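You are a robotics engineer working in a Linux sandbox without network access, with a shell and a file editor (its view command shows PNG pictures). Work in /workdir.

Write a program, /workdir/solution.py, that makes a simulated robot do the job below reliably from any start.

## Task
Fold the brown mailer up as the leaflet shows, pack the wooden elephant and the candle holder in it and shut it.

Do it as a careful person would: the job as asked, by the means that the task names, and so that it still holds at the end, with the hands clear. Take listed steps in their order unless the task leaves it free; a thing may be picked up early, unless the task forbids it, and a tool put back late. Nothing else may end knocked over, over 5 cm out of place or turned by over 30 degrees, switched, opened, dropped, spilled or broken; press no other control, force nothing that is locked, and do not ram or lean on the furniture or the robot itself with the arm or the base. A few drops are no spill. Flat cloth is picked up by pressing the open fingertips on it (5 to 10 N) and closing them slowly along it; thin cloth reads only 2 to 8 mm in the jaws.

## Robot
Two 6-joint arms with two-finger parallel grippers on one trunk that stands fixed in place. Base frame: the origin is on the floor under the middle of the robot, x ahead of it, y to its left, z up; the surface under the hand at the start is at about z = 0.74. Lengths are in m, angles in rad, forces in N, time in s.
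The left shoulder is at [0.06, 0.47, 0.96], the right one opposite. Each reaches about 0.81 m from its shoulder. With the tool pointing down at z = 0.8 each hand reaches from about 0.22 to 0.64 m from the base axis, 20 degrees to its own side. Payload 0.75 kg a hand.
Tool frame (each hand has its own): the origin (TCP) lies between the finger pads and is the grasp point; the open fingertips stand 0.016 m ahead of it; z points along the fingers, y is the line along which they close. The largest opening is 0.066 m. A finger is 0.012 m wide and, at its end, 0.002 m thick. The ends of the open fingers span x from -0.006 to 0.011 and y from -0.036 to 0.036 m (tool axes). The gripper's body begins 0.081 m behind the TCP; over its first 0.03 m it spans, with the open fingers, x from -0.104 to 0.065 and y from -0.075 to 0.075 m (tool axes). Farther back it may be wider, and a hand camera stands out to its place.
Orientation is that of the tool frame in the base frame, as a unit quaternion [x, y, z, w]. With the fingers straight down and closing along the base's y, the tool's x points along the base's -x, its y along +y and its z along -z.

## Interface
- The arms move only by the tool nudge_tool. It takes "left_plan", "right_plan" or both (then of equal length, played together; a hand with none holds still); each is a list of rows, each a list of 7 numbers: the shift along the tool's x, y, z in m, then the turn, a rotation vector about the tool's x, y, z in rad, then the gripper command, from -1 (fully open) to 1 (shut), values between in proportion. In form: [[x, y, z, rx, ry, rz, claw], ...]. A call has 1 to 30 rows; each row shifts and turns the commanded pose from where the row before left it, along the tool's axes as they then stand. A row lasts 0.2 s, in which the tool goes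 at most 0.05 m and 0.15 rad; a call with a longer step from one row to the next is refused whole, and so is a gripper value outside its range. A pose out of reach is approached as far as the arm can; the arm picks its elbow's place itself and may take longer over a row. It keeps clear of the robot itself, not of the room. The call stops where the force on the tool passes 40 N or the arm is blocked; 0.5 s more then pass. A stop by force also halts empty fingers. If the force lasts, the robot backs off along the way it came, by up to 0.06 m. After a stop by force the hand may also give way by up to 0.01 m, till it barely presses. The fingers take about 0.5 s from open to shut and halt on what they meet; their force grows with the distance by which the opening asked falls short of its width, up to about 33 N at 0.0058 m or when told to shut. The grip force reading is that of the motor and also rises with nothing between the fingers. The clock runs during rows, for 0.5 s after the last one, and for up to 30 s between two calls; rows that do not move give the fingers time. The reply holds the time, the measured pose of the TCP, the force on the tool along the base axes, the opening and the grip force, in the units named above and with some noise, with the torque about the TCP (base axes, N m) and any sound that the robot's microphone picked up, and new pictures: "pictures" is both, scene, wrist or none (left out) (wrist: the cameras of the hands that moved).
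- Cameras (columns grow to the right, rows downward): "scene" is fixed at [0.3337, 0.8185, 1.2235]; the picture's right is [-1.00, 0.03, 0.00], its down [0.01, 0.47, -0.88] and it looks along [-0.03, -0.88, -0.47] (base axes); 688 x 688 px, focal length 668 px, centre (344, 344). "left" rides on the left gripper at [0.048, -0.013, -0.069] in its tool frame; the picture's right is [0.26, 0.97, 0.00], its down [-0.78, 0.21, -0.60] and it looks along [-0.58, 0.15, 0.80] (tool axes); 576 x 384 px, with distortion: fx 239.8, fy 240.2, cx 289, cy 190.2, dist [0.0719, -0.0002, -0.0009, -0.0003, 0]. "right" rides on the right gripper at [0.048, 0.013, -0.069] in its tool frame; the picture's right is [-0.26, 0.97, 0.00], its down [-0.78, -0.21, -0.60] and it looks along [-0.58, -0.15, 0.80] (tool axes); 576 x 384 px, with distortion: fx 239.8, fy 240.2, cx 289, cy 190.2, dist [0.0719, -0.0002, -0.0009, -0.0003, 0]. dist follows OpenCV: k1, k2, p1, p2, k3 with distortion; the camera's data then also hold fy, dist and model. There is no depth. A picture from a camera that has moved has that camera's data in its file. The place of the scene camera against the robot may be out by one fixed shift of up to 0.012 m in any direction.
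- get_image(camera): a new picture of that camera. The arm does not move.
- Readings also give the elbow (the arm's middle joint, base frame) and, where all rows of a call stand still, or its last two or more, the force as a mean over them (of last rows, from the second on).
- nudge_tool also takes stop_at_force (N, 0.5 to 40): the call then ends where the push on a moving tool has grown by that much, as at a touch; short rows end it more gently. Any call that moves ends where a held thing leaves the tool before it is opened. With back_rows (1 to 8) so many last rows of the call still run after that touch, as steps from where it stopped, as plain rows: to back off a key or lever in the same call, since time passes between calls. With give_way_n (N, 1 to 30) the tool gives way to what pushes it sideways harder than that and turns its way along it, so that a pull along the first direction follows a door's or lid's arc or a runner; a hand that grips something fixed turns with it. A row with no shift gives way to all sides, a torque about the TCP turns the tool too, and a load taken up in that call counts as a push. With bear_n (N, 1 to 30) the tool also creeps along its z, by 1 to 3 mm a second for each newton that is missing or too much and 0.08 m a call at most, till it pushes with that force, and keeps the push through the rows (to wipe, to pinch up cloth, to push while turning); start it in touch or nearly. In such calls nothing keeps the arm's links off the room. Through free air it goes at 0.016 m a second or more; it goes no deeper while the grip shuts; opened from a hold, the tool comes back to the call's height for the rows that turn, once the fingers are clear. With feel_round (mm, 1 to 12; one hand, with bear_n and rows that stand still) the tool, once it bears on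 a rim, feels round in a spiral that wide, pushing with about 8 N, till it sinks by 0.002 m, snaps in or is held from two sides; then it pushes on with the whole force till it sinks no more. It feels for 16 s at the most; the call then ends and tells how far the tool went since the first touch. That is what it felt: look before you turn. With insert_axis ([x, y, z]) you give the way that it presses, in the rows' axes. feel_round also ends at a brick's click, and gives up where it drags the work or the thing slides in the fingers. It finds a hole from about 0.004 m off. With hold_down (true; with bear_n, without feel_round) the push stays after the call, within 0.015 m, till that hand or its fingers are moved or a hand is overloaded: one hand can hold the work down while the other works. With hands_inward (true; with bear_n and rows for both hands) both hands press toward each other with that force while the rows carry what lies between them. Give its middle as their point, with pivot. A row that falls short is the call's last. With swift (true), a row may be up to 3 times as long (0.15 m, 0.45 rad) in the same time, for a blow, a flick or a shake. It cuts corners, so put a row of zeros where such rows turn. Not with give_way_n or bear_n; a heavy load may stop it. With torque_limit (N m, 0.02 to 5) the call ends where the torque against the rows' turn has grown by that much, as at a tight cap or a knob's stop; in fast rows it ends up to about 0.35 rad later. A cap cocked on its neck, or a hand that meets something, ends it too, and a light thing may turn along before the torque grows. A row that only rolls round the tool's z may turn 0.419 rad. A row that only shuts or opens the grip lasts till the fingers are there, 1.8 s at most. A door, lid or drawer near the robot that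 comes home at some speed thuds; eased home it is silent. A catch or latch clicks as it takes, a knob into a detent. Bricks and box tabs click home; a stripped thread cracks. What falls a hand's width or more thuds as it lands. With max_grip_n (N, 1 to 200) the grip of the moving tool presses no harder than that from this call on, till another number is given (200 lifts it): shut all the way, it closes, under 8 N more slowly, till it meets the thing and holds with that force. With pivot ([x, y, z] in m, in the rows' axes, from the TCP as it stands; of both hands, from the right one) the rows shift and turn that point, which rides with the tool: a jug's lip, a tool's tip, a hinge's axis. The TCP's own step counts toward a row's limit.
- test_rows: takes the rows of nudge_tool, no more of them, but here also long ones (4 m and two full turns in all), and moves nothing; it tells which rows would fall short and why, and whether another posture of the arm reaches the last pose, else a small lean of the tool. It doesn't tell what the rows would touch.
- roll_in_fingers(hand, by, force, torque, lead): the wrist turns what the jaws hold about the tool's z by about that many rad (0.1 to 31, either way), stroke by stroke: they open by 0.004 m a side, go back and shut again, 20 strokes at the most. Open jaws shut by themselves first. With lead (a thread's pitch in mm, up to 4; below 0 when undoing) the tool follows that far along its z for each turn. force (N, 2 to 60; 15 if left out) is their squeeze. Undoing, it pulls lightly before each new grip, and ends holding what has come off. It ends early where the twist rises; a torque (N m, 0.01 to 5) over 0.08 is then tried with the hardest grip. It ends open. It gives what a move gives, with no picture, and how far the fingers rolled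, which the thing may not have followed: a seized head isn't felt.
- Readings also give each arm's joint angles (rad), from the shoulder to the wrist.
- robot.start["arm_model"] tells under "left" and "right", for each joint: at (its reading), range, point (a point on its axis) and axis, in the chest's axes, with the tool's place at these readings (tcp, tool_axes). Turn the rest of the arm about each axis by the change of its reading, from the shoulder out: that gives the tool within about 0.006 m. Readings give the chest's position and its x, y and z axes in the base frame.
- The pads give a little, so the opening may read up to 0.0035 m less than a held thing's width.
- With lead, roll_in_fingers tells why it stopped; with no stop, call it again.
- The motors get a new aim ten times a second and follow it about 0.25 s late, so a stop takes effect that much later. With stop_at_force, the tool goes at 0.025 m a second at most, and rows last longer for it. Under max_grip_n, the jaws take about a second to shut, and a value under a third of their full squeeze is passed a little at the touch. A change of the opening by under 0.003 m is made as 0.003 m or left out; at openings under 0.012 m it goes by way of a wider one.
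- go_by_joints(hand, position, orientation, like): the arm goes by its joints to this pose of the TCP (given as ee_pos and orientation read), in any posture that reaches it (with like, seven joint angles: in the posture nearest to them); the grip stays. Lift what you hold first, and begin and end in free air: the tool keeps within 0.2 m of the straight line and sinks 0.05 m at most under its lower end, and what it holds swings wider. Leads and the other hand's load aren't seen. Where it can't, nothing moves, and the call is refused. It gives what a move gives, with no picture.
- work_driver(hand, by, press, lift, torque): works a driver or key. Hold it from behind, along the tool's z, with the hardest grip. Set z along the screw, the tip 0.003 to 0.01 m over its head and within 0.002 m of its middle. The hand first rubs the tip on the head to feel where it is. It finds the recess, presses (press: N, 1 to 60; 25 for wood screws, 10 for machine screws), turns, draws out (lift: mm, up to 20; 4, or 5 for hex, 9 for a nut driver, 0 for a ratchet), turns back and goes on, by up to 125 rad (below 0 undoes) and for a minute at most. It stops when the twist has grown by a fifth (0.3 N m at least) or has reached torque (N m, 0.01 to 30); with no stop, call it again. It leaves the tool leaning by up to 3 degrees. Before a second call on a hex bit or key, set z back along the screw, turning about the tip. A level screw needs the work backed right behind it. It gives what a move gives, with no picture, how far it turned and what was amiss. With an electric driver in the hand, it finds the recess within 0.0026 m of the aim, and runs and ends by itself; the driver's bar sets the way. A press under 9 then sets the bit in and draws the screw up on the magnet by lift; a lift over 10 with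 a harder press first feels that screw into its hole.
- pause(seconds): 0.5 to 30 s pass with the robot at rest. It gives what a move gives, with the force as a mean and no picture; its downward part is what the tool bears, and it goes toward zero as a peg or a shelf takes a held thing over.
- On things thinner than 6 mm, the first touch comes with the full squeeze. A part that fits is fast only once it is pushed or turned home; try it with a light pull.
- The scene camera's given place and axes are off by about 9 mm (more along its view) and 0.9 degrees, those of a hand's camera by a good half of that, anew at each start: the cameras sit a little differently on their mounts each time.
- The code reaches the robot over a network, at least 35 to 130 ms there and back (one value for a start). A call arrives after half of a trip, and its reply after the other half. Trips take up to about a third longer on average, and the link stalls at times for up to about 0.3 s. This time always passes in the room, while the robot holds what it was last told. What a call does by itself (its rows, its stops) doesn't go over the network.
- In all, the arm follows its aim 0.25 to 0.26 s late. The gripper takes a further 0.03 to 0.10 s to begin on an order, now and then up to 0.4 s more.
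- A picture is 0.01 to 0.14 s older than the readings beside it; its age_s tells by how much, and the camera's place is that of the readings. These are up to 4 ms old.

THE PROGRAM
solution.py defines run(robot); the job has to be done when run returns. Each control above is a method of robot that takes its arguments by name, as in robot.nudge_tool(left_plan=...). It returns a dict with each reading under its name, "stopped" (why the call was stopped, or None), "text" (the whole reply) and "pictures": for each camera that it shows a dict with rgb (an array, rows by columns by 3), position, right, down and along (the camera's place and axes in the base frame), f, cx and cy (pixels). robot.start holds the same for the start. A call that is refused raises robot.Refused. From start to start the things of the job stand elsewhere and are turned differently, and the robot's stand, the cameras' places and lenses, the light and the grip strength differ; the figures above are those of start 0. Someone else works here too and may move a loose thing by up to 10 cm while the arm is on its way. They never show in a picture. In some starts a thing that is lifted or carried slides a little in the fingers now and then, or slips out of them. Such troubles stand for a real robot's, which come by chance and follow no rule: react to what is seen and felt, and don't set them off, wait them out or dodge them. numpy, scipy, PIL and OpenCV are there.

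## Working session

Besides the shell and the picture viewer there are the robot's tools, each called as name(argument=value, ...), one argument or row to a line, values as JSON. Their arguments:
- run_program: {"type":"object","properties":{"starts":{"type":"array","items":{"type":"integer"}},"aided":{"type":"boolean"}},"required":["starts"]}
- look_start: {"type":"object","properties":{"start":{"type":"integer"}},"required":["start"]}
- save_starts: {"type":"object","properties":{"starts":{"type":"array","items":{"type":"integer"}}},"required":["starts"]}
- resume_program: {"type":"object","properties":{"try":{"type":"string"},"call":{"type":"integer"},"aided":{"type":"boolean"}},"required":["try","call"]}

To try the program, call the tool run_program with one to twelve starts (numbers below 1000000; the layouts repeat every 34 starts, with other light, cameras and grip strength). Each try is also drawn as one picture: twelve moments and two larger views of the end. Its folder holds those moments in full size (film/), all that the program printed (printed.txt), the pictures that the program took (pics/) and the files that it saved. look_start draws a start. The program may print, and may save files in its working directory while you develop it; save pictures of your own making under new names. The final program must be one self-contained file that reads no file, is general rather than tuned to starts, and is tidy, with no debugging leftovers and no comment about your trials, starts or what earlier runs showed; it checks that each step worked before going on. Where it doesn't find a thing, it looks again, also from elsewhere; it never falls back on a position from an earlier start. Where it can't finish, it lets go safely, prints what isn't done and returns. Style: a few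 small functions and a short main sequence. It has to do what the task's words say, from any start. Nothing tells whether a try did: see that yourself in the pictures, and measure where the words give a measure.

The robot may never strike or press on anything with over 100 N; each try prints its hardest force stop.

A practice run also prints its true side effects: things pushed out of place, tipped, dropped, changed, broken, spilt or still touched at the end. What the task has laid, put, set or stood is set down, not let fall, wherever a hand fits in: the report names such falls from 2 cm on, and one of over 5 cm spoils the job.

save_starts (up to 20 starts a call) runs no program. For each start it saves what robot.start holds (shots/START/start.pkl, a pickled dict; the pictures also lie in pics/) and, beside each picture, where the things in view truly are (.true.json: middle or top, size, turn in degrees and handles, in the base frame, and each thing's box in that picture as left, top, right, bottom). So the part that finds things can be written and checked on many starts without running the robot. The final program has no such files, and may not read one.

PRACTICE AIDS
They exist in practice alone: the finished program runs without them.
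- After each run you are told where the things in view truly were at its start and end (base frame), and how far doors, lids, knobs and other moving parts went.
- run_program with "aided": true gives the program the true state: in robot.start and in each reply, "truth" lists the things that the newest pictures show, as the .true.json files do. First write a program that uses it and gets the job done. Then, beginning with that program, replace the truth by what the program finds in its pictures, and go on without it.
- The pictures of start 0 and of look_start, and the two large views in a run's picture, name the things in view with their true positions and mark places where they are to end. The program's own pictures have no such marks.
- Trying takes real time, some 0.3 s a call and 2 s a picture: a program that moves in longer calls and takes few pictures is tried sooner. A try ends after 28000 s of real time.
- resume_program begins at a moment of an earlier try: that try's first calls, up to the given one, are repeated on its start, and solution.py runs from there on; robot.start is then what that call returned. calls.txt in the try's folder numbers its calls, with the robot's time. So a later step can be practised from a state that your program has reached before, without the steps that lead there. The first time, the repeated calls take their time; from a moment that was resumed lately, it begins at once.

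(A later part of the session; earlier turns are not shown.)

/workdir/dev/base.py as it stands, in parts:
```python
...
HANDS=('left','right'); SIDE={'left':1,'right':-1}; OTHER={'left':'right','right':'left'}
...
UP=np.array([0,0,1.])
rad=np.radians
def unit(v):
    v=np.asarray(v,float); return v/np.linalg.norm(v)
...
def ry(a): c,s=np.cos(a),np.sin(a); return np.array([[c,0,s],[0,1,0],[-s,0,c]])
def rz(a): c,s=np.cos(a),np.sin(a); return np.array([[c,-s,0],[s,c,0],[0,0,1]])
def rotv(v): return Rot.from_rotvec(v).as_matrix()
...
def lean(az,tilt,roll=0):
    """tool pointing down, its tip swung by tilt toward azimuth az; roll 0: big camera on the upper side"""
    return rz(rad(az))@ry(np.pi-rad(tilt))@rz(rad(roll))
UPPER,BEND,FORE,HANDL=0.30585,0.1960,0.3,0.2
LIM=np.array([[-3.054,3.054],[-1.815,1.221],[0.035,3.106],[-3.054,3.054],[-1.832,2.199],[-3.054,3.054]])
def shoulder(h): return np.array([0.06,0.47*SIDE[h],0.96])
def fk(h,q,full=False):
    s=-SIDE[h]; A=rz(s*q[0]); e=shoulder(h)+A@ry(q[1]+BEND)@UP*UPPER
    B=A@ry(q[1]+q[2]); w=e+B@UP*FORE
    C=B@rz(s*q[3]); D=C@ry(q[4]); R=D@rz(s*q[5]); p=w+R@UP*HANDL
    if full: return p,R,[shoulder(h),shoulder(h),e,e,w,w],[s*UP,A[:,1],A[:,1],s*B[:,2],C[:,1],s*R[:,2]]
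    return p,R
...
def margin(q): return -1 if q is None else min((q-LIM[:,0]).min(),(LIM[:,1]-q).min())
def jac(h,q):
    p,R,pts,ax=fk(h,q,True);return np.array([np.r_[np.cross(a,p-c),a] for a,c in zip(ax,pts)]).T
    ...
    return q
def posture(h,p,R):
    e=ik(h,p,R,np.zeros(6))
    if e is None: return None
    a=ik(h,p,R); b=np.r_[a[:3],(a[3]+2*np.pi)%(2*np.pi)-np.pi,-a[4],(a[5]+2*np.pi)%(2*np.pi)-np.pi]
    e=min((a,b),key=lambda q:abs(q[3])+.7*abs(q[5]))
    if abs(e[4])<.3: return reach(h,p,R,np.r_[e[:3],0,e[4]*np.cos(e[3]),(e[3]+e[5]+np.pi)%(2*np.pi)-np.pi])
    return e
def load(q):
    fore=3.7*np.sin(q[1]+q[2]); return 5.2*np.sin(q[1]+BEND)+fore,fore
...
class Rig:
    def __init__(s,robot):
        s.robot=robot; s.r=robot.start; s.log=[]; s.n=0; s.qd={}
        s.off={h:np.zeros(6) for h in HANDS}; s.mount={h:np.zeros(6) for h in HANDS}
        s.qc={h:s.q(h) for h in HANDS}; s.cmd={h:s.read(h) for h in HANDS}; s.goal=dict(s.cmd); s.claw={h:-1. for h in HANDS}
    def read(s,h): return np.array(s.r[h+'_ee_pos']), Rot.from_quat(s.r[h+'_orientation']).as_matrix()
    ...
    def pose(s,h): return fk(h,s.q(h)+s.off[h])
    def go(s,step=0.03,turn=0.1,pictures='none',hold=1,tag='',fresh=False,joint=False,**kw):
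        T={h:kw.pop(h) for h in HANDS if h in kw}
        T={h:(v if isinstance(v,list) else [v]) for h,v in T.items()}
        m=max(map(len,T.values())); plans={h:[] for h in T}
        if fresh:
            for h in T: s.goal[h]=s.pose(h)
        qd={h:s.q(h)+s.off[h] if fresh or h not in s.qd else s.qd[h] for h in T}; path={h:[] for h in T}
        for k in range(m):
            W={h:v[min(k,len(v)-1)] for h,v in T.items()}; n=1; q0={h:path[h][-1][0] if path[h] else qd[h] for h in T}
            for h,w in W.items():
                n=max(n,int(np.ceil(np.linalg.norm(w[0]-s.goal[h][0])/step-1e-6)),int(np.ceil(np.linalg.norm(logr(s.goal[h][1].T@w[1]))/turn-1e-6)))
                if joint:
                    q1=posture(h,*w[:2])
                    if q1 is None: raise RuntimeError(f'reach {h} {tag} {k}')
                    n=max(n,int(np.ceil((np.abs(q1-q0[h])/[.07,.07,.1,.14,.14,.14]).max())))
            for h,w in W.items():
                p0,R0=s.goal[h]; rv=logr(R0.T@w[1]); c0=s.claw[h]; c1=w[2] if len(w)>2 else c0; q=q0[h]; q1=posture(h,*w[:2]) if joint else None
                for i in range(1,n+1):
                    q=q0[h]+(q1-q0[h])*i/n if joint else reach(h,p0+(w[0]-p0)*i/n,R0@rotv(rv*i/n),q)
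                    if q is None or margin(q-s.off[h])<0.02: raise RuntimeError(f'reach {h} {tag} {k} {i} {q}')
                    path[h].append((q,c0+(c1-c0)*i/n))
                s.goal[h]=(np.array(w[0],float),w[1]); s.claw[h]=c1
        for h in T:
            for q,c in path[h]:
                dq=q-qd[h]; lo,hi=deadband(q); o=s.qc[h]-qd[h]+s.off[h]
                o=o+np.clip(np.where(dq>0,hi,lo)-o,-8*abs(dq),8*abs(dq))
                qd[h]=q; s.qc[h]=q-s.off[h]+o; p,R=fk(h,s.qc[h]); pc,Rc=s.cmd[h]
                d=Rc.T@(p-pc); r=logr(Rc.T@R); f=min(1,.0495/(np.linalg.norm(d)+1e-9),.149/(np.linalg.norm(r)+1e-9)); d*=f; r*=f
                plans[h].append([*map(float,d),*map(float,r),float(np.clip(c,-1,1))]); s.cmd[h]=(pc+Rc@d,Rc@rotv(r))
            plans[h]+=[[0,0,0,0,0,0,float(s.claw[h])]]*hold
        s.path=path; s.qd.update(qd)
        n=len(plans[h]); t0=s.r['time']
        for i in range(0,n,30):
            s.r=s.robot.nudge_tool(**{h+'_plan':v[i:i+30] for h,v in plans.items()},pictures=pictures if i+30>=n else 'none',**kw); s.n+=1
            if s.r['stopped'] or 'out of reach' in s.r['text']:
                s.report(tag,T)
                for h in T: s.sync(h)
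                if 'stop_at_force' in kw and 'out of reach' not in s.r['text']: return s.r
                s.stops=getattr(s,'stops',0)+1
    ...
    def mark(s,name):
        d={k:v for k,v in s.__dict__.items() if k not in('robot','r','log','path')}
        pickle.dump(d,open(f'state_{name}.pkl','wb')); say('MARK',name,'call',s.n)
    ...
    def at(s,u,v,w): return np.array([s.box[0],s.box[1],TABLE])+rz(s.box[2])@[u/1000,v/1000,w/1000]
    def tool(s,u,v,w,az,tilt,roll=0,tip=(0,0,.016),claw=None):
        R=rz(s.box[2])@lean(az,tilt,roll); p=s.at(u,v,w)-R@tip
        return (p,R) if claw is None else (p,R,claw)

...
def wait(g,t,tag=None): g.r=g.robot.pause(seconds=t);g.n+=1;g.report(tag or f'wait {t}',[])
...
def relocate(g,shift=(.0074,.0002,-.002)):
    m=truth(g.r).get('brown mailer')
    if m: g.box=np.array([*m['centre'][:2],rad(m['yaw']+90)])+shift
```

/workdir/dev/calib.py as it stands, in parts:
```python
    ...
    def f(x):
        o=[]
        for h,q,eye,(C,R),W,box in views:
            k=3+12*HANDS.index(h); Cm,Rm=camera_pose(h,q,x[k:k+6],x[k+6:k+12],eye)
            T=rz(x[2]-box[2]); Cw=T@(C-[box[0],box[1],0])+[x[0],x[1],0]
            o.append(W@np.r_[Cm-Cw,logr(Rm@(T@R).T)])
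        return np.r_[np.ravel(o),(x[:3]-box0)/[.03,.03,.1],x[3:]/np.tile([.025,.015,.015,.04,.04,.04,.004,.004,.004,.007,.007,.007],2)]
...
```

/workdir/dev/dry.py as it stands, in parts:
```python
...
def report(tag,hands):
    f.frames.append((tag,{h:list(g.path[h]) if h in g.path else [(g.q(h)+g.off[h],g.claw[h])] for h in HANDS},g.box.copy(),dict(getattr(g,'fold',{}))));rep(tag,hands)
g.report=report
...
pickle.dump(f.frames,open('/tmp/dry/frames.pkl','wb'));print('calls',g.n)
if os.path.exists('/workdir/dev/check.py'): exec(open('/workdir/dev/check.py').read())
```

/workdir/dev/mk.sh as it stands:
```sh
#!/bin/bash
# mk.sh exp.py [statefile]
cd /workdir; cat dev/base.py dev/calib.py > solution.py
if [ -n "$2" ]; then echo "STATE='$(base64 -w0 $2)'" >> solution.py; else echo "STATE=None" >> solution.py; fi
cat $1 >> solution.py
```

```bash
cd /workdir; cat > dev/model.py <<'E'
def mirrored(half): return half+[(u,-v) for u,v in half[::-1]]
PANELS={'base':(None,None,None,mirrored([(-59,93.3),(59,93.3)])),
 'F':('base',(-59,0),(-1,0),mirrored([(-111,0),(-113,7),(-120,11),(-120,90),(-59,90)])),
 'B':('base',(59,0),(1,0),mirrored([(59,90),(120,90)])),
 'lid':('B',(120,0),(1,0),mirrored([(120,82),(234.6,82)])),
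 'tk':('lid',(234.6,0),(1,0),mirrored([(234.6,77),(266,77),(281.5,72.5),(288,62),(290,52)]))}
for k,s in(('l',1),('r',-1)):
    flip=lambda P,a=1:[(a*u,s*v) for u,v in P][::a*s]
    ear=[(62,90),(62,144),(101,144),(116,120),(118.5,90)]
    PANELS.update({k+'fe':('F',(0,90*s),(0,s),flip(ear,-1)),k+'be':('B',(0,90*s),(0,s),flip(ear)),
      k+'o':('base',(0,93.3*s),(0,s),flip([(-60,93.3),(-60,154.3),(60,154.3),(60,93.3)])),
      k+'t':(k+'o',(0,154.3*s),(0,s),flip([(-58,154.3),(-58,161.1),(58,161.1),(58,154.3)])),
      k+'i':(k+'t',(0,161.1*s),(0,s),flip([(-57,161.1),(-53,220.5),(53,220.5),(57,161.1)])),
      k+'w':('lid',(0,82*s),(0,s),flip([(122.5,82),(122.5,86),(128.5,100),(141,114),(156,126),(170,133),(210,133),(228,82)]))})
def placed(fold):
    """for each panel, turn and shift (mm) from the flat blank's mid-plane to its place in the box frame"""
    T={}
    for k,(parent,at,out,_) in PANELS.items():
        if parent is None: T[k]=(np.eye(3),np.array([0,0,1.5])); continue
        R,t=T[parent]; c=np.array([*at,0.]); Q=rotv(np.array([out[1],-out[0],0])*rad(fold.get(k,0))); T[k]=(R@Q,t+R@(c-Q@c))
    return T
E
cat > dev/check.py <<'E'
from scipy.spatial import cKDTree
def boxpts(x0,x1,y0,y1,z0,z1,d=7):
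    a=[np.linspace(l,h,max(2,int((h-l)/d)+1)) for l,h in((x0,x1),(y0,y1),(z0,z1))];P=np.stack(np.meshgrid(*a,indexing='ij'),-1).reshape(-1,3)
    return P[(np.isclose(P,[x0,y0,z0])|np.isclose(P,[x1,y1,z1])).any(1)]
def fingerpts():
    S=np.array([(16,-4,9,0,2),(-34,-21,15,4,22),(-54,-28,29,6,27),(-81,-22,30,8,27)]);P=[]
    for z in np.r_[np.arange(16,-30,-3),np.arange(-30,-82,-5)]:
        x0,x1,y0,y1=[np.interp(-z,-S[:,0],S[:,i]) for i in(1,2,3,4)];P.append(boxpts(x0,x1,y0,y1,z,z,4))
    P=np.unique(np.vstack(P),axis=0);return P
FING=fingerpts()
PARTS={'rail':boxpts(-22,30,-77,77,-108,-81),'bigcam':boxpts(-115,-62,-22,22,-150,-100),'neck':boxpts(-62,-30,-10,10,-140,-115),'wrist':boxpts(-40,20,-30,30,-200,-108)}
def handpts(h,q,claw):
    p,R,pts,ax=fk(h,q,True);o=33*(1-claw)/2;s=-SIDE[h]
    L=dict(PARTS,cam=boxpts(40,68,13*s-14,13*s+14,-95,-66));F=np.vstack([FING+[0,o,0],(FING+[0,o,0])*[1,-1,1]])
    L['tip']=F[F[:,2]>4];L['finger']=F[F[:,2]<=4]
    W={k:p*1000+v@R.T for k,v in L.items()}
    e,w=pts[2]*1000,pts[4]*1000;d=unit(w-e);a=unit(np.cross(d,UP));b=np.cross(d,a)
    W['arm']=np.array([e+(w-e)*t+30*(a*np.cos(c)+b*np.sin(c)) for t in np.linspace(0,1.05,25) for c in np.arange(0,6.2,.6)])
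    return W
def paneldist(P,poly):
    poly=np.array(poly,float);a=poly;b=np.roll(poly,-1,0);d=b-a;r=P[:,None,:2]-a
    t=np.clip((r*d).sum(2)/(d*d).sum(1),0,1);e=np.linalg.norm(r-t[...,None]*d,axis=2).min(1)
    cr=((a[:,1]>P[:,1:2])!=(b[:,1]>P[:,1:2]))&(P[:,0:1]<a[:,0]+d[:,0]*(P[:,1:2]-a[:,1])/(d[:,1]+1e-9));e[cr.sum(1)%2==1]=0
    return np.hypot(e,np.maximum(abs(P[:,2])-1.5,0))
def draw(W,T,box,tag):
    ims=[]
    for M in(np.array([[0,-1,0],[-1,0,0]]),np.array([[0,-1,0],[0,0,-1]]),np.array([[1,0,0],[0,0,-1]])):
        im=np.full((330,400,3),255,np.uint8);o=np.array([200,165 if M[1,0] else 300]);px=lambda P:(P@M.T*.75+o).astype(np.int32)
        for h,c in(('left',(0,0,200)),('right',(200,0,0))):
            P=px((np.vstack(list(W[h].values()))-[box[0]*1000,box[1]*1000,740])@rz(box[2]));P=P[(P>=0).all(1)&(P<[400,330]).all(1)];im[P[:,1],P[:,0]]=c
        for k,(R,t) in T.items(): cv2.polylines(im,[px(np.c_[PANELS[k][3],np.zeros(len(PANELS[k][3]))]@R.T+t)],True,(0,110,0),1)
        x=175-box[0]*1000;cv2.polylines(im,[px(np.array([(x-200,300,90),(x,300,90),(x,-300,90),(x,-300,50),(x-200,-300,50)]))],False,(90,90,90))
        ims.append(im)
    im=np.hstack(ims);cv2.putText(im,tag,(3,14),0,.5,(0,0,0));return im
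prev={};shots=[];want=sys.argv[1:];last={}
for n,(tag,paths,box,fold) in enumerate(f.frames):
    m=max(map(len,paths.values()));worst={}
    key=tag.split()[0] if tag else ''
    for i in sorted(set([*range(0,m,2),m-1])):
        fo=fold[min(len(fold)-1,int(round((i+1)/m*len(fold)-1)))] if isinstance(fold,list) else {k:prev.get(k,0)+(fold[k]-prev.get(k,0))*(i+1)/m for k in fold}
        T=placed(fo);W={h:handpts(h,*paths[h][min(i,len(paths[h])-1)]) for h in HANDS}
        def note(k,d,lim):
            if d<lim and d<worst.get(k,(99,))[0]: worst[k]=(d,i)
        for h in HANDS:
            q=paths[h][min(i,len(paths[h])-1)][0];note(f'{h[0]}.limit',np.degrees(margin(q)),6);note(f'{h[0]}.elbow',np.degrees(q[2]-BEND),22)
            for part,P in W[h].items():
                if part!='tip': note(f'{h[0]}.{part}/table',P[:,2].min()-740,2 if part=='finger' else 10)
                note(f'{h[0]}.{part}/platform',np.hypot(np.maximum(P[:,0]-175,0),np.maximum(P[:,2]-830,0)).min(),10)
                note(f'{h[0]}.{part}/leaflet',(560+np.maximum(P[:,2]-740,0)*.4-P[:,0])[P[:,2]<960].min(initial=99),0)
                if part=='tip': continue
                B=(P-[box[0]*1000,box[1]*1000,740])@rz(box[2])
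                if np.abs(B).max(1).min()>300: continue
                for k,(R,t) in T.items():
                    L=(B-t)@R;L=L[abs(L[:,2])<12]
                    if len(L): note(f'{h[0]}.{part}/{k}',paneldist(L,PANELS[k][3]).min(),1.5 if part=='finger' else 8)
        note('hands',cKDTree(np.vstack(list(W['left'].values()))).query(np.vstack(list(W['right'].values())),distance_upper_bound=30)[0].min(),20)
    prev=fo
    if worst: print(n,tag,f'({m})',' '.join(f'{k}={d:.0f}@{i}' for k,(d,i) in worst.items()))
    if str(n) in want or tag in want: shots.append(draw(W,T,box,f'{n} {tag}'))
if shots: cv2.imwrite('/workdir/pics/a.png',np.vstack(shots))
E
python - <<'E'
s=open('/workdir/dev/base.py').read()
s=s.replace("""        m=max(map(len,T.values())); plans={h:[] for h in T}""","""        m=max(map(len,T.values())); plans={h:[] for h in T}; s.fold=dict(getattr(s,'fold',{}),**kw.pop('fold',{}))""")
s=s.replace("q=q0[h]; q1=posture","f0=s.push[h]; f1=np.array(w[3] if len(w)>3 else (0,0,0),float); q=q0[h]; q1=posture")
s=s.replace("path[h].append((q,c0+(c1-c0)*i/n))","path[h].append((q,c0+(c1-c0)*i/n,f0+(f1-f0)*i/n))")
s=s.replace("s.goal[h]=(np.array(w[0],float),w[1]); s.claw[h]=c1","s.goal[h]=(np.array(w[0],float),w[1]); s.claw[h]=c1; s.push[h]=f1")
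s=s.replace("c1=w[2] if len(w)>2 else c0","c1=w[2] if len(w)>2 and w[2] is not None else c0")
s=s.replace("for q,c in path[h]:","for q,c,f in path[h]:")
s=s.replace("p,R=fk(h,s.qc[h]); pc,Rc=s.cmd[h]","p,R=fk(h,s.qc[h]+jac(h,q)[:3].T@f/GAIN); pc,Rc=s.cmd[h]")
s=s.replace("s.path=path;","s.path={h:[x[:2] for x in v] for h,v in path.items()};")
s=s.replace("s.claw={h:-1. for h in HANDS}","s.claw={h:-1. for h in HANDS}; s.push={h:np.zeros(3) for h in HANDS}")
s=s.replace("s.goal[h]=s.pose(h)\n    def report","s.goal[h]=s.pose(h); s.push[h]=np.zeros(3)\n    def report")
s=s.replace("def shoulder(h)","GAIN=np.array([100,265,265,40,70,25.])\ndef shoulder(h)")
s=s.replace("""    def tool(s,u,v,w,az,tilt,roll=0,tip=(0,0,.016),claw=None):
        R=rz(s.box[2])@lean(az,tilt,roll); p=s.at(u,v,w)-R@tip
        return (p,R) if claw is None else (p,R,claw)""","""    def tool(s,u,v,w,az,tilt,roll=0,tip=(0,0,.016),claw=None): return s.put((u,v,w),lean(az,tilt,roll),tip,claw)
    def put(s,at,R,tip=(.002,0,.016),claw=None,push=(0,0,0)):
        R=rz(s.box[2])@R; return s.at(*at)-R@tip,R,claw,rz(s.box[2])@push""")
open('/workdir/dev/base.py','w').write(s)
s=open('/workdir/dev/mk.sh').read().replace('dev/calib.py','dev/calib.py dev/model.py dev/steps.py');open('/workdir/dev/mk.sh','w').write(s)
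E
touch dev/steps.py
python - <<'E'
NOOUT=1
exec(open('/workdir/dev/base.py').read())
for h,p,R in(('right',[.32,-.08,.76],lean(70,15)),('right',[.32,-.08,.76],lean(70,45)),('left',[.32,.22,.76],lean(-90,8,-90))):
    q=posture(h,np.array(p),R);J=jac(h,q)[:3];C=J@np.diag(1/GAIN)@J.T;print(q.round(2));print((C*1000).round(2),(np.linalg.inv(C)/1000).round(2),sep='\n')
E
```

```text
[ 0.95  0.59  1.81  0.15  0.49 -0.39]
[[ 2.16 -0.47  0.51]
 [-0.47  1.59  0.72]
 [ 0.51  0.72  1.1 ]]
[[ 0.74  0.53 -0.69]
 [ 0.53  1.28 -1.08]
 [-0.69 -1.08  1.93]]
[ 0.88  0.58  2.15 -0.61 -0.42  0.32]
[[ 2.01 -0.67  0.48]
 [-0.67  1.47  0.86]
 [ 0.48  0.86  1.32]]
[[ 1.27  1.35 -1.34]
 [ 1.35  2.53 -2.13]
 [-1.34 -2.13  2.62]]
[0.71 0.42 2.14 0.22 0.5  0.52]
[[ 1.64  0.05  0.46]
 [ 0.05  1.37 -0.42]
 [ 0.46 -0.42  0.62]]
[[ 0.85 -0.29 -0.83]
 [-0.29  1.02  0.91]
 [-0.83  0.91  2.84]]
```

```bash
cd /workdir; cat > dev/steps.py <<'E'
DOWN=np.array([0,0,-1.])
def pad(roll,gap=.066): return np.array([.002,np.sign(roll)*gap/2,.016])
def shift(way,d): return (way[0]+np.array(d)/1000,*way[1:3])
def flip(s,at,az,tilt,roll=0): return (at[0],s*at[1],at[2]),lean(s*az,tilt,s*roll)
def press(g,h,u,v,az,tilt,roll=0,force=15,w=3):
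    R=lean(az,tilt,roll)
    g.go(**{h:g.put((u,v,w+85),R,claw=1)},joint=True,tag='')
    g.go(**{h:[g.put((u,v,w+50),R),g.put((u,v,w+20),R),g.put((u,v,w+8),R),g.put((u,v,w),R),g.put((u,v,w),R,push=DOWN*force),g.put((u,v,w),R,push=DOWN*force)]},tag='press')
def unpress(g,h,up=85):
    p,R=g.goal[h]; g.go(**{h:[(p,R),(p+UP*.006,R),(p+UP*up/1000,R)]},tag='')
def park(g,*hands): g.go(**{h:g.park[h] for h in hands},joint=True)
def slide(g,to,u=30,v=75):
    W=lambda w,f=0:{h:g.put((u,v*SIDE[h],w),lean(-SIDE[h]*65,35),claw=1,push=DOWN*f) for h in HANDS}
    both=lambda L:{h:[x[h] for x in L] for h in HANDS}
    g.go(**W(90),joint=True)
    g.go(**both([W(20),W(8),W(3),W(3,10),W(3,10)]),tag='grab')
    b0=g.box.copy(); L=[]; n=int(np.ceil(max(np.linalg.norm((to-b0)[:2])/.008,abs(to-b0)[2]/.05)))
    for t in np.arange(1,n+1)/n: g.box=b0+(to-b0)*t; L.append(W(3,10))
    g.go(**both(L),tag='slide')
    g.go(**both([W(3),W(9),W(90)]),tag='off')
def crack(g,h,hinge,out,r0,roll,top=45,name=None,force=10):
    """lift a flat flap by its edge with the pad of one finger, far enough for it to stay a little raised"""
    az=np.degrees(np.arctan2(-out[1],-out[0])); R=lean(az,8,roll); o=np.array([*out,0.]); c=np.array([*hinge,0.])
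    P=lambda r,w,f=(0,0,0):g.put(c+o*r+UP*w,R,pad(roll),-1,f)
    g.go(**{h:P(r0+15,70)},joint=True)
    g.go(**{h:[P(r0+10,20),P(r0+10,8),P(r0+10,0),P(r0+6,-1,DOWN*2),P(r0+2,-1,DOWN*2),P(r0-1,-1,DOWN*2-o*2),P(r0-1,-1,DOWN*4-o*force)]},tag='edge')
    arc=lambda a:P((r0-1)*np.cos(rad(a)),(r0-1)*np.sin(rad(a)),-force*(o*np.cos(rad(a))+UP*np.sin(rad(a))))
    g.go(**{h:[arc(a) for a in np.arange(0,top+1,5)]},tag='crack',fold={name:top})
    g.go(**{h:[P(r0+12,r0*np.sin(rad(top))),P(r0+15,70)]},tag='cracked',fold={name:17})
def back_wall(g):
    press(g,'right',185,-50,60,35)
    crack(g,'left',(190,82),(0,1),51,-90,name='lw')
    unpress(g,'right'); locate(g)
    press(g,'right',20,-55,75,45)
    def P(a,v,tilt,n=0,r=121):
        Q=ry(-rad(a)); return g.put([59,0,0]+Q@[r,v,n],Q@lean(-90,tilt,-90),pad(-90),-1)
    g.go(left=P(0,160,60,50),joint=True)
    g.go(left=[P(0,150,60,12),P(0,148,60,1),P(0,135,60,0),P(0,120,60,0),P(0,105,60,2),P(1,92,60,1)],tag='under',fold=dict(lw=26))
    A=[3,6,10,15,20,30,40,50,60,70,80,90,100,110,120,130,140,145]
    arc=lambda a:P(a,np.interp(a,[0,20,50],[92,88,72]),np.interp(a,[0,10,30,50,90,145],[60,68,88,100,110,130]))
    g.go(left=[arc(a) for a in A[:8]],tag='raise',fold=dict(B=50,lw=15))
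    g.go(left=[arc(a) for a in A[8:12]],tag='raise',fold=dict(B=90))
    g.go(left=[arc(a) for a in A[12:]],tag='over',fold=dict(B=145),pictures='scene')
    wait(g,10)
    g.go(left=[arc(a) for a in(130,115,100,85,70)],tag='back',fold=dict(B=85))
    g.go(left=P(75,170,105),tag='out',pictures='scene')
    unpress(g,'right')
def locate(g):
    if not getattr(g,'dry',0): relocate(g)
E
cat > dev/e4.py <<'E'
def main(g):
    slide(g,np.array([.27,0,0])); locate(g); park(g,'left')
    g.mark('p1')
    back_wall(g); locate(g)
    slide(g,np.array([.375,0,0]),u=-20); locate(g); park(g,'left','right')
    g.mark('p2')
E
dev/mk.sh dev/e4.py runs/006_start5/state_cal.pkl; python dev/dry.py over crack
```

```text
FAIL reach left over 3 1 [ 0.6364  0.6195  1.9144  1.5079  1.2263 -3.0304]
calls 35
8 edge (8) l.finger/table=1@6
9 crack (10) l.finger/table=2@0
14  (11) l.finger/table=-7@10 l.rail/table=3@10
15 under (7) l.rail/table=-47@4 l.finger/table=-57@4 l.bigcam/leaflet=-3@4 l.wrist/table=7@4 l.finger/lw=0@6
16 raise (16) l.rail/table=-50@6 l.wrist/table=1@8 l.finger/table=-53@0 l.finger/lw=0@0 l.cam/table=1@8
17 raise (8) l.rail/table=0@0 l.finger/lw=0@0 r.rail/rw=1@7<string>:22: RuntimeWarning: invalid value encountered in divide
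```

```bash
cd /workdir; sed -i 's/np.sign(roll)\*gap/-np.sign(roll)*gap/; s/Q@lean(-90,tilt,-90),pad(-90)/Q@lean(-90,tilt,90),pad(90)/' dev/steps.py; sed -i 's/(d\*d).sum(1),0,1)/((d*d).sum(1)+1e-9),0,1)/' dev/check.py; dev/mk.sh dev/e4.py runs/006_start5/state_cal.pkl; python dev/dry.py over crack
```

```text
FAIL reach left over 1 2 [ 0.5763  0.6903  2.0638 -1.5148 -1.3779 -3.0625]
calls 36
14  (32) l.tip/leaflet=-41@14 l.finger/leaflet=-32@14
15 under (7) l.finger/table=0@4 l.finger/lw=1@6
16 raise (16) l.bigcam/table=-9@15 l.bigcam/li=4@15
17 raise (8) l.bigcam/table=-9@0 l.bigcam/li=1@7 r.rail/rw=1@7
```

```bash
cd /workdir; python - <<'E'
s=open('/workdir/dev/base.py').read()
s=s.replace("def posture(h,p,R):","def posture(h,p,R,bend=True):")
s=s.replace("    e=min((a,b),key=lambda q:abs(q[3])+.7*abs(q[5]))\n","    if bend is not True: return a if bend>0 else b\n    e=min((a,b),key=lambda q:abs(q[3])+.7*abs(q[5]))\n")
s=s.replace("posture(h,*w[:2])","posture(h,*w[:2],joint)")
open('/workdir/dev/base.py','w').write(s)
s=open('/workdir/dev/check.py').read()
s=s.replace("    if str(n) in want","    if 'q' in want: print('   ',n,tag,*[paths[h][-1][0].round(1) for h in HANDS])\n    if str(n) in want")
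open('/workdir/dev/check.py','w').write(s)
E
sed -i 's/Q@lean(-90,tilt,90),pad(90)/Q@lean(-90,tilt,-90),pad(-90)/; s/P(0,160,60,50),joint=True/P(0,160,60,50),joint=-1/' dev/steps.py;  dev/mk.sh dev/e4.py runs/006_start5/state_cal.pkl; python dev/dry.py over crack q
```

```text
calls 45
    0  [ 1.   0.4  1.9  0.3  0.2 -0.4] [ 0.8  0.3  2.1  0.9  0.3 -1.3]
    1 grab [ 1.   0.6  1.9  0.6  0.1 -0.7] [ 0.8  0.5  2.1  1.9  0.2 -2.2]
    2 slide [ 1.   0.5  2.1  0.8  0.  -0.9] [ 1.   0.5  2.1  2.4  0.1 -2.6]
    3 off [ 1.   0.3  2.1  0.8  0.1 -0.9] [ 1.   0.3  2.2  2.4 -0.  -2.5]
    4  [ 0.5 -0.4  2.1  0.   1.4 -0.1] [ 1.   0.3  2.2  2.4 -0.  -2.5]
    5  [ 0.5 -0.4  2.1  0.   1.4 -0.1] [ 0.8  0.6  1.6  0.4  0.4 -0.6]
    6 press [ 0.5 -0.4  2.1  0.   1.4 -0.1] [ 0.8  0.8  1.6  0.8  0.2 -1. ]
    7  [0.7 0.7 1.3 0.1 1.1 0.6] [ 0.8  0.8  1.6  0.8  0.2 -1. ]
    8 edge [0.7 0.9 1.2 0.1 1.  0.6] [ 0.8  0.8  1.6  0.8  0.2 -1. ]
    9 crack [0.7 0.8 1.2 0.1 1.1 0.7] [ 0.8  0.8  1.6  0.8  0.2 -1. ]
    10 cracked [0.7 0.7 1.3 0.1 1.1 0.6] [ 0.8  0.8  1.6  0.8  0.2 -1. ]
    11  [0.7 0.7 1.3 0.1 1.1 0.6] [ 0.8  0.6  1.6  0.4  0.4 -0.6]
    12  [0.7 0.7 1.3 0.1 1.1 0.6] [ 1.   0.3  2.2 -1.1 -0.3  0.8]
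    13 press [0.7 0.7 1.3 0.1 1.1 0.6] [ 1.   0.6  2.2 -0.6 -0.4  0.3]
14  (15) l.tip/leaflet=-31@6 l.finger/leaflet=-22@6
    14  [ 0.3  0.7  1.8 -1.7 -1.   2.4] [ 1.   0.6  2.2 -0.6 -0.4  0.3]
15 under (7) l.finger/table=0@4 l.finger/lw=1@6
    15 under [ 0.5  0.8  1.7 -1.5 -0.9  2.3] [ 1.   0.6  2.2 -0.6 -0.4  0.3]
    16 raise [ 0.5  0.9  1.8 -1.2 -1.5  1.1] [ 1.   0.6  2.2 -0.6 -0.4  0.3]
17 raise (8) r.rail/rw=1@7
    17 raise [ 0.5  0.7  2.  -1.4 -1.5  0.4] [ 1.   0.6  2.2 -0.6 -0.4  0.3]
18 over (11) r.rail/rw=0@4 r.bigcam/lid=0@2 r.bigcam/tk=0@2 r.bigcam/rw=0@2 r.neck/rw=0@4 r.wrist/rw=0@2 r.finger/rw=0@2 r.finger/B=0@4 r.finger/lid=0@4 r.finger/rbe=0@4 r.rail/lid=3@10
    18 over [ 0.7  0.6  2.2 -1.5 -1.  -0.4] [ 1.   0.6  2.2 -0.6 -0.4  0.3]
19 wait 10 (11) r.rail/lid=3@0 r.rail/rw=0@0 r.finger/B=0@0 r.finger/lid=0@0 r.finger/rbe=0@0 r.finger/rw=0@0 l.finger/lw=0@6
    19 wait 10 [ 0.7  0.6  2.2 -1.5 -1.  -0.4] [ 1.   0.6  2.2 -0.6 -0.4  0.3]
20 back (15) r.rail/lid=7@0 r.rail/rw=0@0 r.wrist/rw=0@4 r.finger/B=0@0 r.finger/lid=0@0 r.finger/rbe=0@0 r.finger/rw=0@0 r.bigcam/lid=0@6 r.bigcam/rw=0@6 r.neck/rw=0@6 r.bigcam/tk=0@8
    20 back [ 0.5  0.8  1.9 -1.3 -1.6  0.7] [ 1.   0.6  2.2 -0.6 -0.4  0.3]
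21 out (4) r.rail/rw=2@0
    21 out [ 0.3  0.7  2.1 -1.6 -1.6  0.5] [ 1.   0.6  2.2 -0.6 -0.4  0.3]
22  (5) r.rail/rw=0@2
    22  [ 0.3  0.7  2.1 -1.6 -1.6  0.5] [ 1.   0.3  2.2 -1.1 -0.3  0.8]
23  (13) l.finger/lw=0@4 l.rail/lw=7@8 l.finger/lid=0@6
    23  [ 1.1  0.2  2.2  0.   0.1 -0. ] [ 1.1  0.2  2.2  0.   0.1 -0. ]
24 grab (7) l.cam/platform=0@2 r.cam/platform=0@2 l.rail/platform=0@2 r.rail/platform=0@2
    24 grab [ 1.1  0.5  2.2 -0.  -0.2  0. ] [ 1.1  0.5  2.2 -0.  -0.2  0. ]
25 slide (14) l.rail/platform=0@0 l.cam/platform=8@0 r.rail/platform=0@0 r.cam/platform=8@0
    25 slide [ 0.9  0.6  2.  -1.1 -0.2  0.9] [ 0.9  0.6  2.  -1.1 -0.2  0.9]
    26 off [ 0.9  0.4  2.  -2.4 -0.2  2.2] [ 0.9  0.4  2.  -2.4 -0.2  2.2]
    27  [ 0.5 -0.4  2.1  0.   1.4 -0.1] [ 0.5 -0.4  2.1  0.   1.4 -0.1]
```

```bash
cd /workdir; python - <<'E'
s=open('/workdir/dev/steps.py').read()
a=s.index("    press(g,'right',20,-55,75,45)");b=s.index("def locate")
s=s[:a]+'''    press(g,'right',10,-15,60,48)
    def P(a,v,tilt,n=0,r=121):
        Q=ry(-rad(a)); return g.put([59,0,0]+Q@[r,v,n],Q@lean(-90,tilt,-90),pad(-90),-1)
    g.go(left=g.put((170,170,130),lean(-90,30,-90),pad(-90)))
    g.go(left=P(0,160,60,60),joint=-1)
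    g.go(left=[P(0,150,60,12),P(0,148,60,1),P(0,135,60,0),P(0,120,60,0),P(0,105,60,2),P(1,92,60,1)],tag='under',fold=dict(lw=26))
    arc=lambda a:P(a,np.interp(a,[0,20,50],[92,88,72]),np.interp(a,[0,10,30,50,90,145],[60,68,88,100,110,130]))
    g.go(left=[arc(a) for a in(3,6,10,15,20,30,40,50)],tag='raise',fold=dict(B=50,lw=15))
    g.go(left=[arc(a) for a in(60,70,80,90,100)],tag='raise',fold=dict(B=97),pictures='scene')
    wait(g,5)
    g.go(left=[arc(a) for a in(85,70,52)],tag='back',fold=dict(B=55))
    unpress(g,'right'); locate(g)
    press(g,'right',-25,-80,95,55)
    g.go(left=[arc(a) for a in range(60,151,10)],tag='over',fold=dict(B=145,lid=8),pictures='scene')
    wait(g,10)
    g.go(left=[arc(a) for a in(135,120,105,90,75)],tag='back',fold=dict(B=85,lid=0))
    g.go(left=P(78,190,105),tag='out',pictures='scene')
    g.go(right=[shift(g.goal['right'],d) for d in((0,0,0),(0,0,6),(0,-70,50),(0,-120,120))])
    park(g,'left','right')
'''+s[b:]
s=s.replace("def shift(way,d): return (way[0]+np.array(d)/1000,*way[1:3])","def shift(way,d): return (way[0]+np.array(d)/1000,*way[1:3])")
s=s.replace("lean(-SIDE[h]*65,35)","lean(-SIDE[h]*90,tilt)").replace("def slide(g,to,u=30,v=75)","def slide(g,to,u=30,v=75,tilt=12)")
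open('/workdir/dev/steps.py','w').write(s)
s=open('/workdir/dev/dry.py').read()
s=s.replace("if h in g.path else","if h in g.path and h in hands else");open('/workdir/dev/dry.py','w').write(s)
E
sed -i 's/,u=-20)/,u=0,v=125)/; s/\[.27,0,0\]/[.275,0,0]/' dev/e4.py; dev/mk.sh dev/e4.py runs/006_start5/state_cal.pkl; python dev/dry.py over 18
```

```text
calls 52
0  (14) hands=1@13
1 grab (7) hands=1@4
2 slide (8) hands=1@6
3 off (5) hands=1@2
4  (12) hands=3@0
13 press (7) r.rail/platform=0@2 r.cam/table=9@4 r.cam/base=6@4 r.cam/F=6@4 r.cam/rfe=6@4 r.cam/ro=6@4
14  (4) r.rail/platform=0@0 r.cam/table=9@0 r.cam/base=6@0 r.cam/F=6@0 r.cam/rfe=6@0 r.cam/ro=6@0
15  (17) r.rail/platform=0@0 r.cam/table=9@0 r.cam/base=6@0 r.cam/F=6@0 r.cam/rfe=6@0 r.cam/ro=6@0 l.tip/leaflet=-11@8 l.finger/leaflet=-3@8
16 under (7) r.rail/platform=0@0 r.cam/table=9@0 r.cam/base=6@0 r.cam/F=6@0 r.cam/rfe=6@0 r.cam/ro=6@0 l.finger/table=0@4 l.finger/lw=1@6
17 raise (16) r.rail/platform=0@0 r.cam/table=9@0 r.cam/base=6@0 r.cam/F=6@0 r.cam/rfe=6@0 r.cam/ro=6@0
18 raise (10) r.rail/platform=0@0 r.cam/table=9@0 r.cam/base=6@0 r.cam/F=6@0 r.cam/rfe=6@0 r.cam/ro=6@0 l.finger/lw=0@6 l.finger/lid=1@9 r.rail/rw=0@9
19 wait 5 (1) l.finger/lid=1@0 l.finger/lw=0@0 r.rail/platform=0@0 r.rail/rw=0@0 r.cam/table=9@0 r.cam/base=6@0 r.cam/F=6@0 r.cam/rfe=6@0 r.cam/ro=6@0
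20 back (10) l.finger/lid=1@0 l.finger/lw=0@0 r.rail/platform=0@0 r.rail/rw=5@0 r.cam/table=9@0 r.cam/base=6@0 r.cam/F=6@0 r.cam/rfe=6@0 r.cam/ro=6@0
21  (5) r.rail/platform=0@0 r.cam/table=9@0 r.cam/base=6@0 r.cam/F=6@0 r.cam/rfe=6@0 r.cam/ro=6@0
23 press (7) r.rail/platform=4@4 r.cam/table=-4@4 r.cam/ri=0@4 r.finger/base=1@4 r.finger/ro=0@4
24 over (20) r.rail/platform=4@0 r.cam/table=-4@0 r.cam/ri=0@0 r.finger/base=1@0 r.finger/ro=0@0 r.bigcam/rw=0@12 r.finger/rw=0@16
25 wait 10 (1) r.rail/platform=4@0 r.cam/table=-4@0 r.cam/ri=0@0 r.finger/base=1@0 r.finger/ro=0@0 r.finger/rw=0@0
26 back (15) r.rail/platform=4@0 r.cam/table=-4@0 r.cam/ri=0@0 r.finger/base=1@0 r.finger/ro=0@0 r.finger/rw=0@0 r.bigcam/rw=0@6
27 out (4) r.rail/platform=4@0 r.cam/table=-4@0 r.cam/ri=0@0 r.finger/base=1@0 r.finger/ro=0@0
28  (8) r.rail/platform=4@0 r.cam/table=-4@0 r.cam/ri=0@0 r.finger/base=1@0 r.finger/ro=0@0
31 grab (7) l.rail/lw=0@2 r.rail/rw=0@2
32 slide (13) l.rail/lw=0@12 r.rail/rw=0@12
33 off (5) l.rail/lw=0@0 r.rail/rw=0@0
```

View /workdir/pics/a.png

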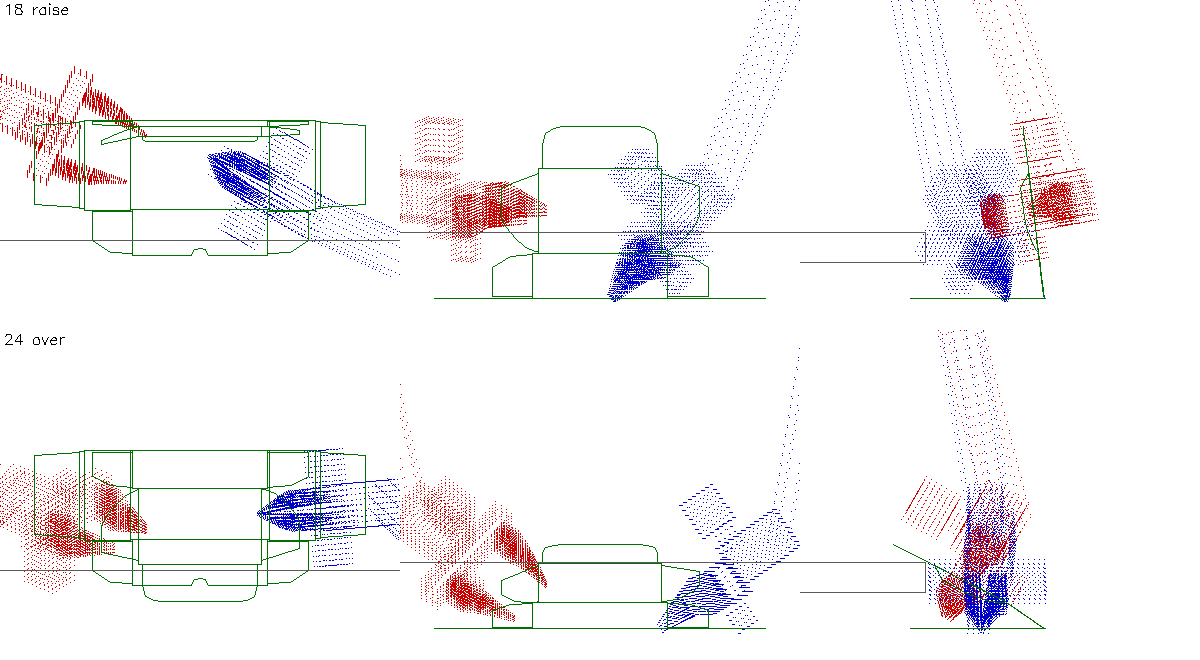

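```bash
cd /workdir; python - <<'E'
import pickle,numpy as np,cv2
out=[]
for s in range(34):
    P=pickle.load(open(f'shots/{s}/start.pkl','rb'))['pictures']['scene']
    X,Y=np.meshgrid(np.arange(0.76,0.44,-0.002),np.arange(0.26,-0.26,-0.002),indexing='ij')
    W=np.stack([X,Y,0*X+0.74],-1)-P['position'];z=W@P['along']
    im=cv2.remap(P['rgb'],(P['cx']+P['f']*(W@P['right'])/z).astype('f'),(P['cy']+P['f']*(W@P['down'])/z).astype('f'),cv2.INTER_LINEAR)[...,::-1].copy()
    y=int((0.76-0.56)/.002);cv2.line(im,(90,y),(170,y),(0,0,255));cv2.putText(im,str(s),(2,155),0,.5,(0,0,255));out.append(im)
out+=[0*im]
cv2.imwrite('pics/a.png',np.vstack([np.hstack(out[i:i+5]) for i in range(0,35,5)]))
E
```

```text
(no output)
```

View /workdir/pics/a.png

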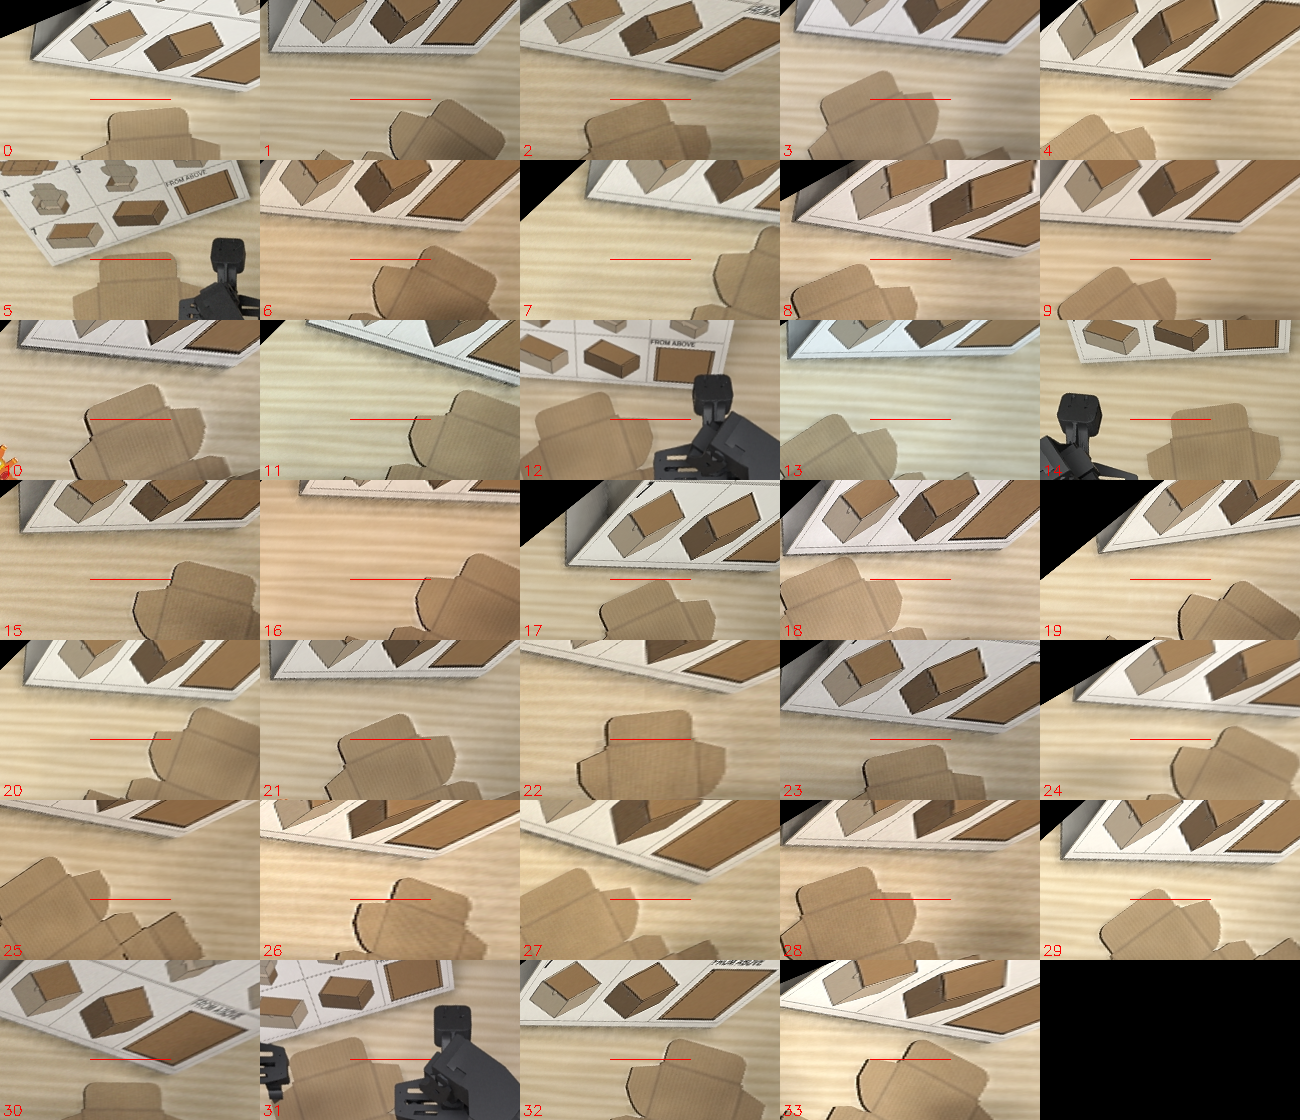

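```bash
cd /workdir; python - <<'E'
s=open('/workdir/dev/steps.py').read()
a=s.index("def back_wall");b=s.index("def locate")
s=s[:a]+'''def astride(g,a,v,tilt,n=0,r=121):
    Q=ry(-rad(a)); return g.put([59,0,0]+Q@[r,v,n],Q@lean(-90,tilt,-90),pad(-90),-1)
def back_wall(g):
    press(g,'right',185,-50,90,35)
    crack(g,'left',(190,82),(0,1),51,-90,name='lw')
    unpress(g,'right'); locate(g)
    press(g,'right',28,-15,70,12)
    P=lambda *a,**k:astride(g,*a,**k)
    g.go(left=g.put((120,170,110),lean(-90,20,-90),pad(-90)))
    g.go(left=P(0,160,60,70,r=70),joint=-1)
    g.go(left=[P(0,160,60,50),P(0,150,60,12),P(0,148,60,1),P(0,135,60,0),P(0,120,60,0),P(0,105,60,2),P(1,92,60,1)],tag='under',fold=dict(lw=26))
    arc=lambda a:P(a,np.interp(a,[0,20,50],[92,88,72]),np.interp(a,[0,10,30,50,90],[60,68,88,100,110]))
    g.go(left=[arc(a) for a in(3,6,10,15,20,30,40,50,60,72)],tag='raise',fold=dict(B=70,lw=15),pictures='scene')
    wait(g,5)
    g.go(left=[arc(a) for a in(60,50,38)]+[P(38,190,95)],tag='back',fold=dict(B=40))
    unpress(g,'right'); park(g,'left')
def back_over(g):
    press(g,'right',0,-148,90,42,claw=-1,force=20)
    arc=lambda a,v=72:astride(g,a,v,np.interp(a,[30,50,90,145],[88,100,110,130]),r=np.interp(a,[50,150],[135,115]))
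    g.go(left=arc(35,190),joint=-1)
    g.go(left=[arc(35),*[arc(a) for a in range(40,101,10)]],tag='up',fold=dict(B=95,lid=5))
    g.go(left=[arc(a) for a in range(110,151,10)],tag='over',fold=dict(B=145,lid=8),pictures='scene')
    wait(g,10)
    g.go(left=[arc(a) for a in(135,120,105,90,75)],tag='back',fold=dict(B=85,lid=0))
    g.go(left=arc(75,190),tag='out',pictures='scene')
    unpress(g,'right'); park(g,'left','right')
'''+s[b:]
s=s.replace("force=15,w=3)","force=15,w=3,claw=1)").replace("w+85),R,claw=1)","w+85),R,claw=claw)")
open('/workdir/dev/steps.py','w').write(s)
s=open('/workdir/dev/check.py').read()
s=s.replace("    if worst: print(","    old,last=last,worst;worst={k:v for k,v in worst.items() if k not in old or v[0]<old[k][0]-1}\n    if worst: print(")
open('/workdir/dev/check.py','w').write(s)
E
cat > dev/e4.py <<'E'
def main(g):
    slide(g,np.array([.255,0,0]),u=40,v=110); locate(g); park(g,'left')
    g.mark('p1')
    back_wall(g); locate(g)
    slide(g,np.array([.38,0,0]),u=20,v=115); locate(g)
    g.mark('p2')
    back_over(g); locate(g)
    g.mark('p3')
E
dev/mk.sh dev/e4.py runs/006_start5/state_cal.pkl; python dev/dry.py
```

```text
calls 53
16 under (9) l.finger/table=0@6 l.finger/lw=1@8
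17 raise (21) hands=12@20 r.rail/lid=0@20 l.finger/lid=1@20 l.finger/lw=0@20 r.rail/rw=5@20
28  (19) l.finger/lw=1@4 l.tip/leaflet=-65@10 l.finger/leaflet=-59@10 l.rail/leaflet=-40@14 l.bigcam/leaflet=-20@18
29 up (19) l.finger/lid=1@18
```

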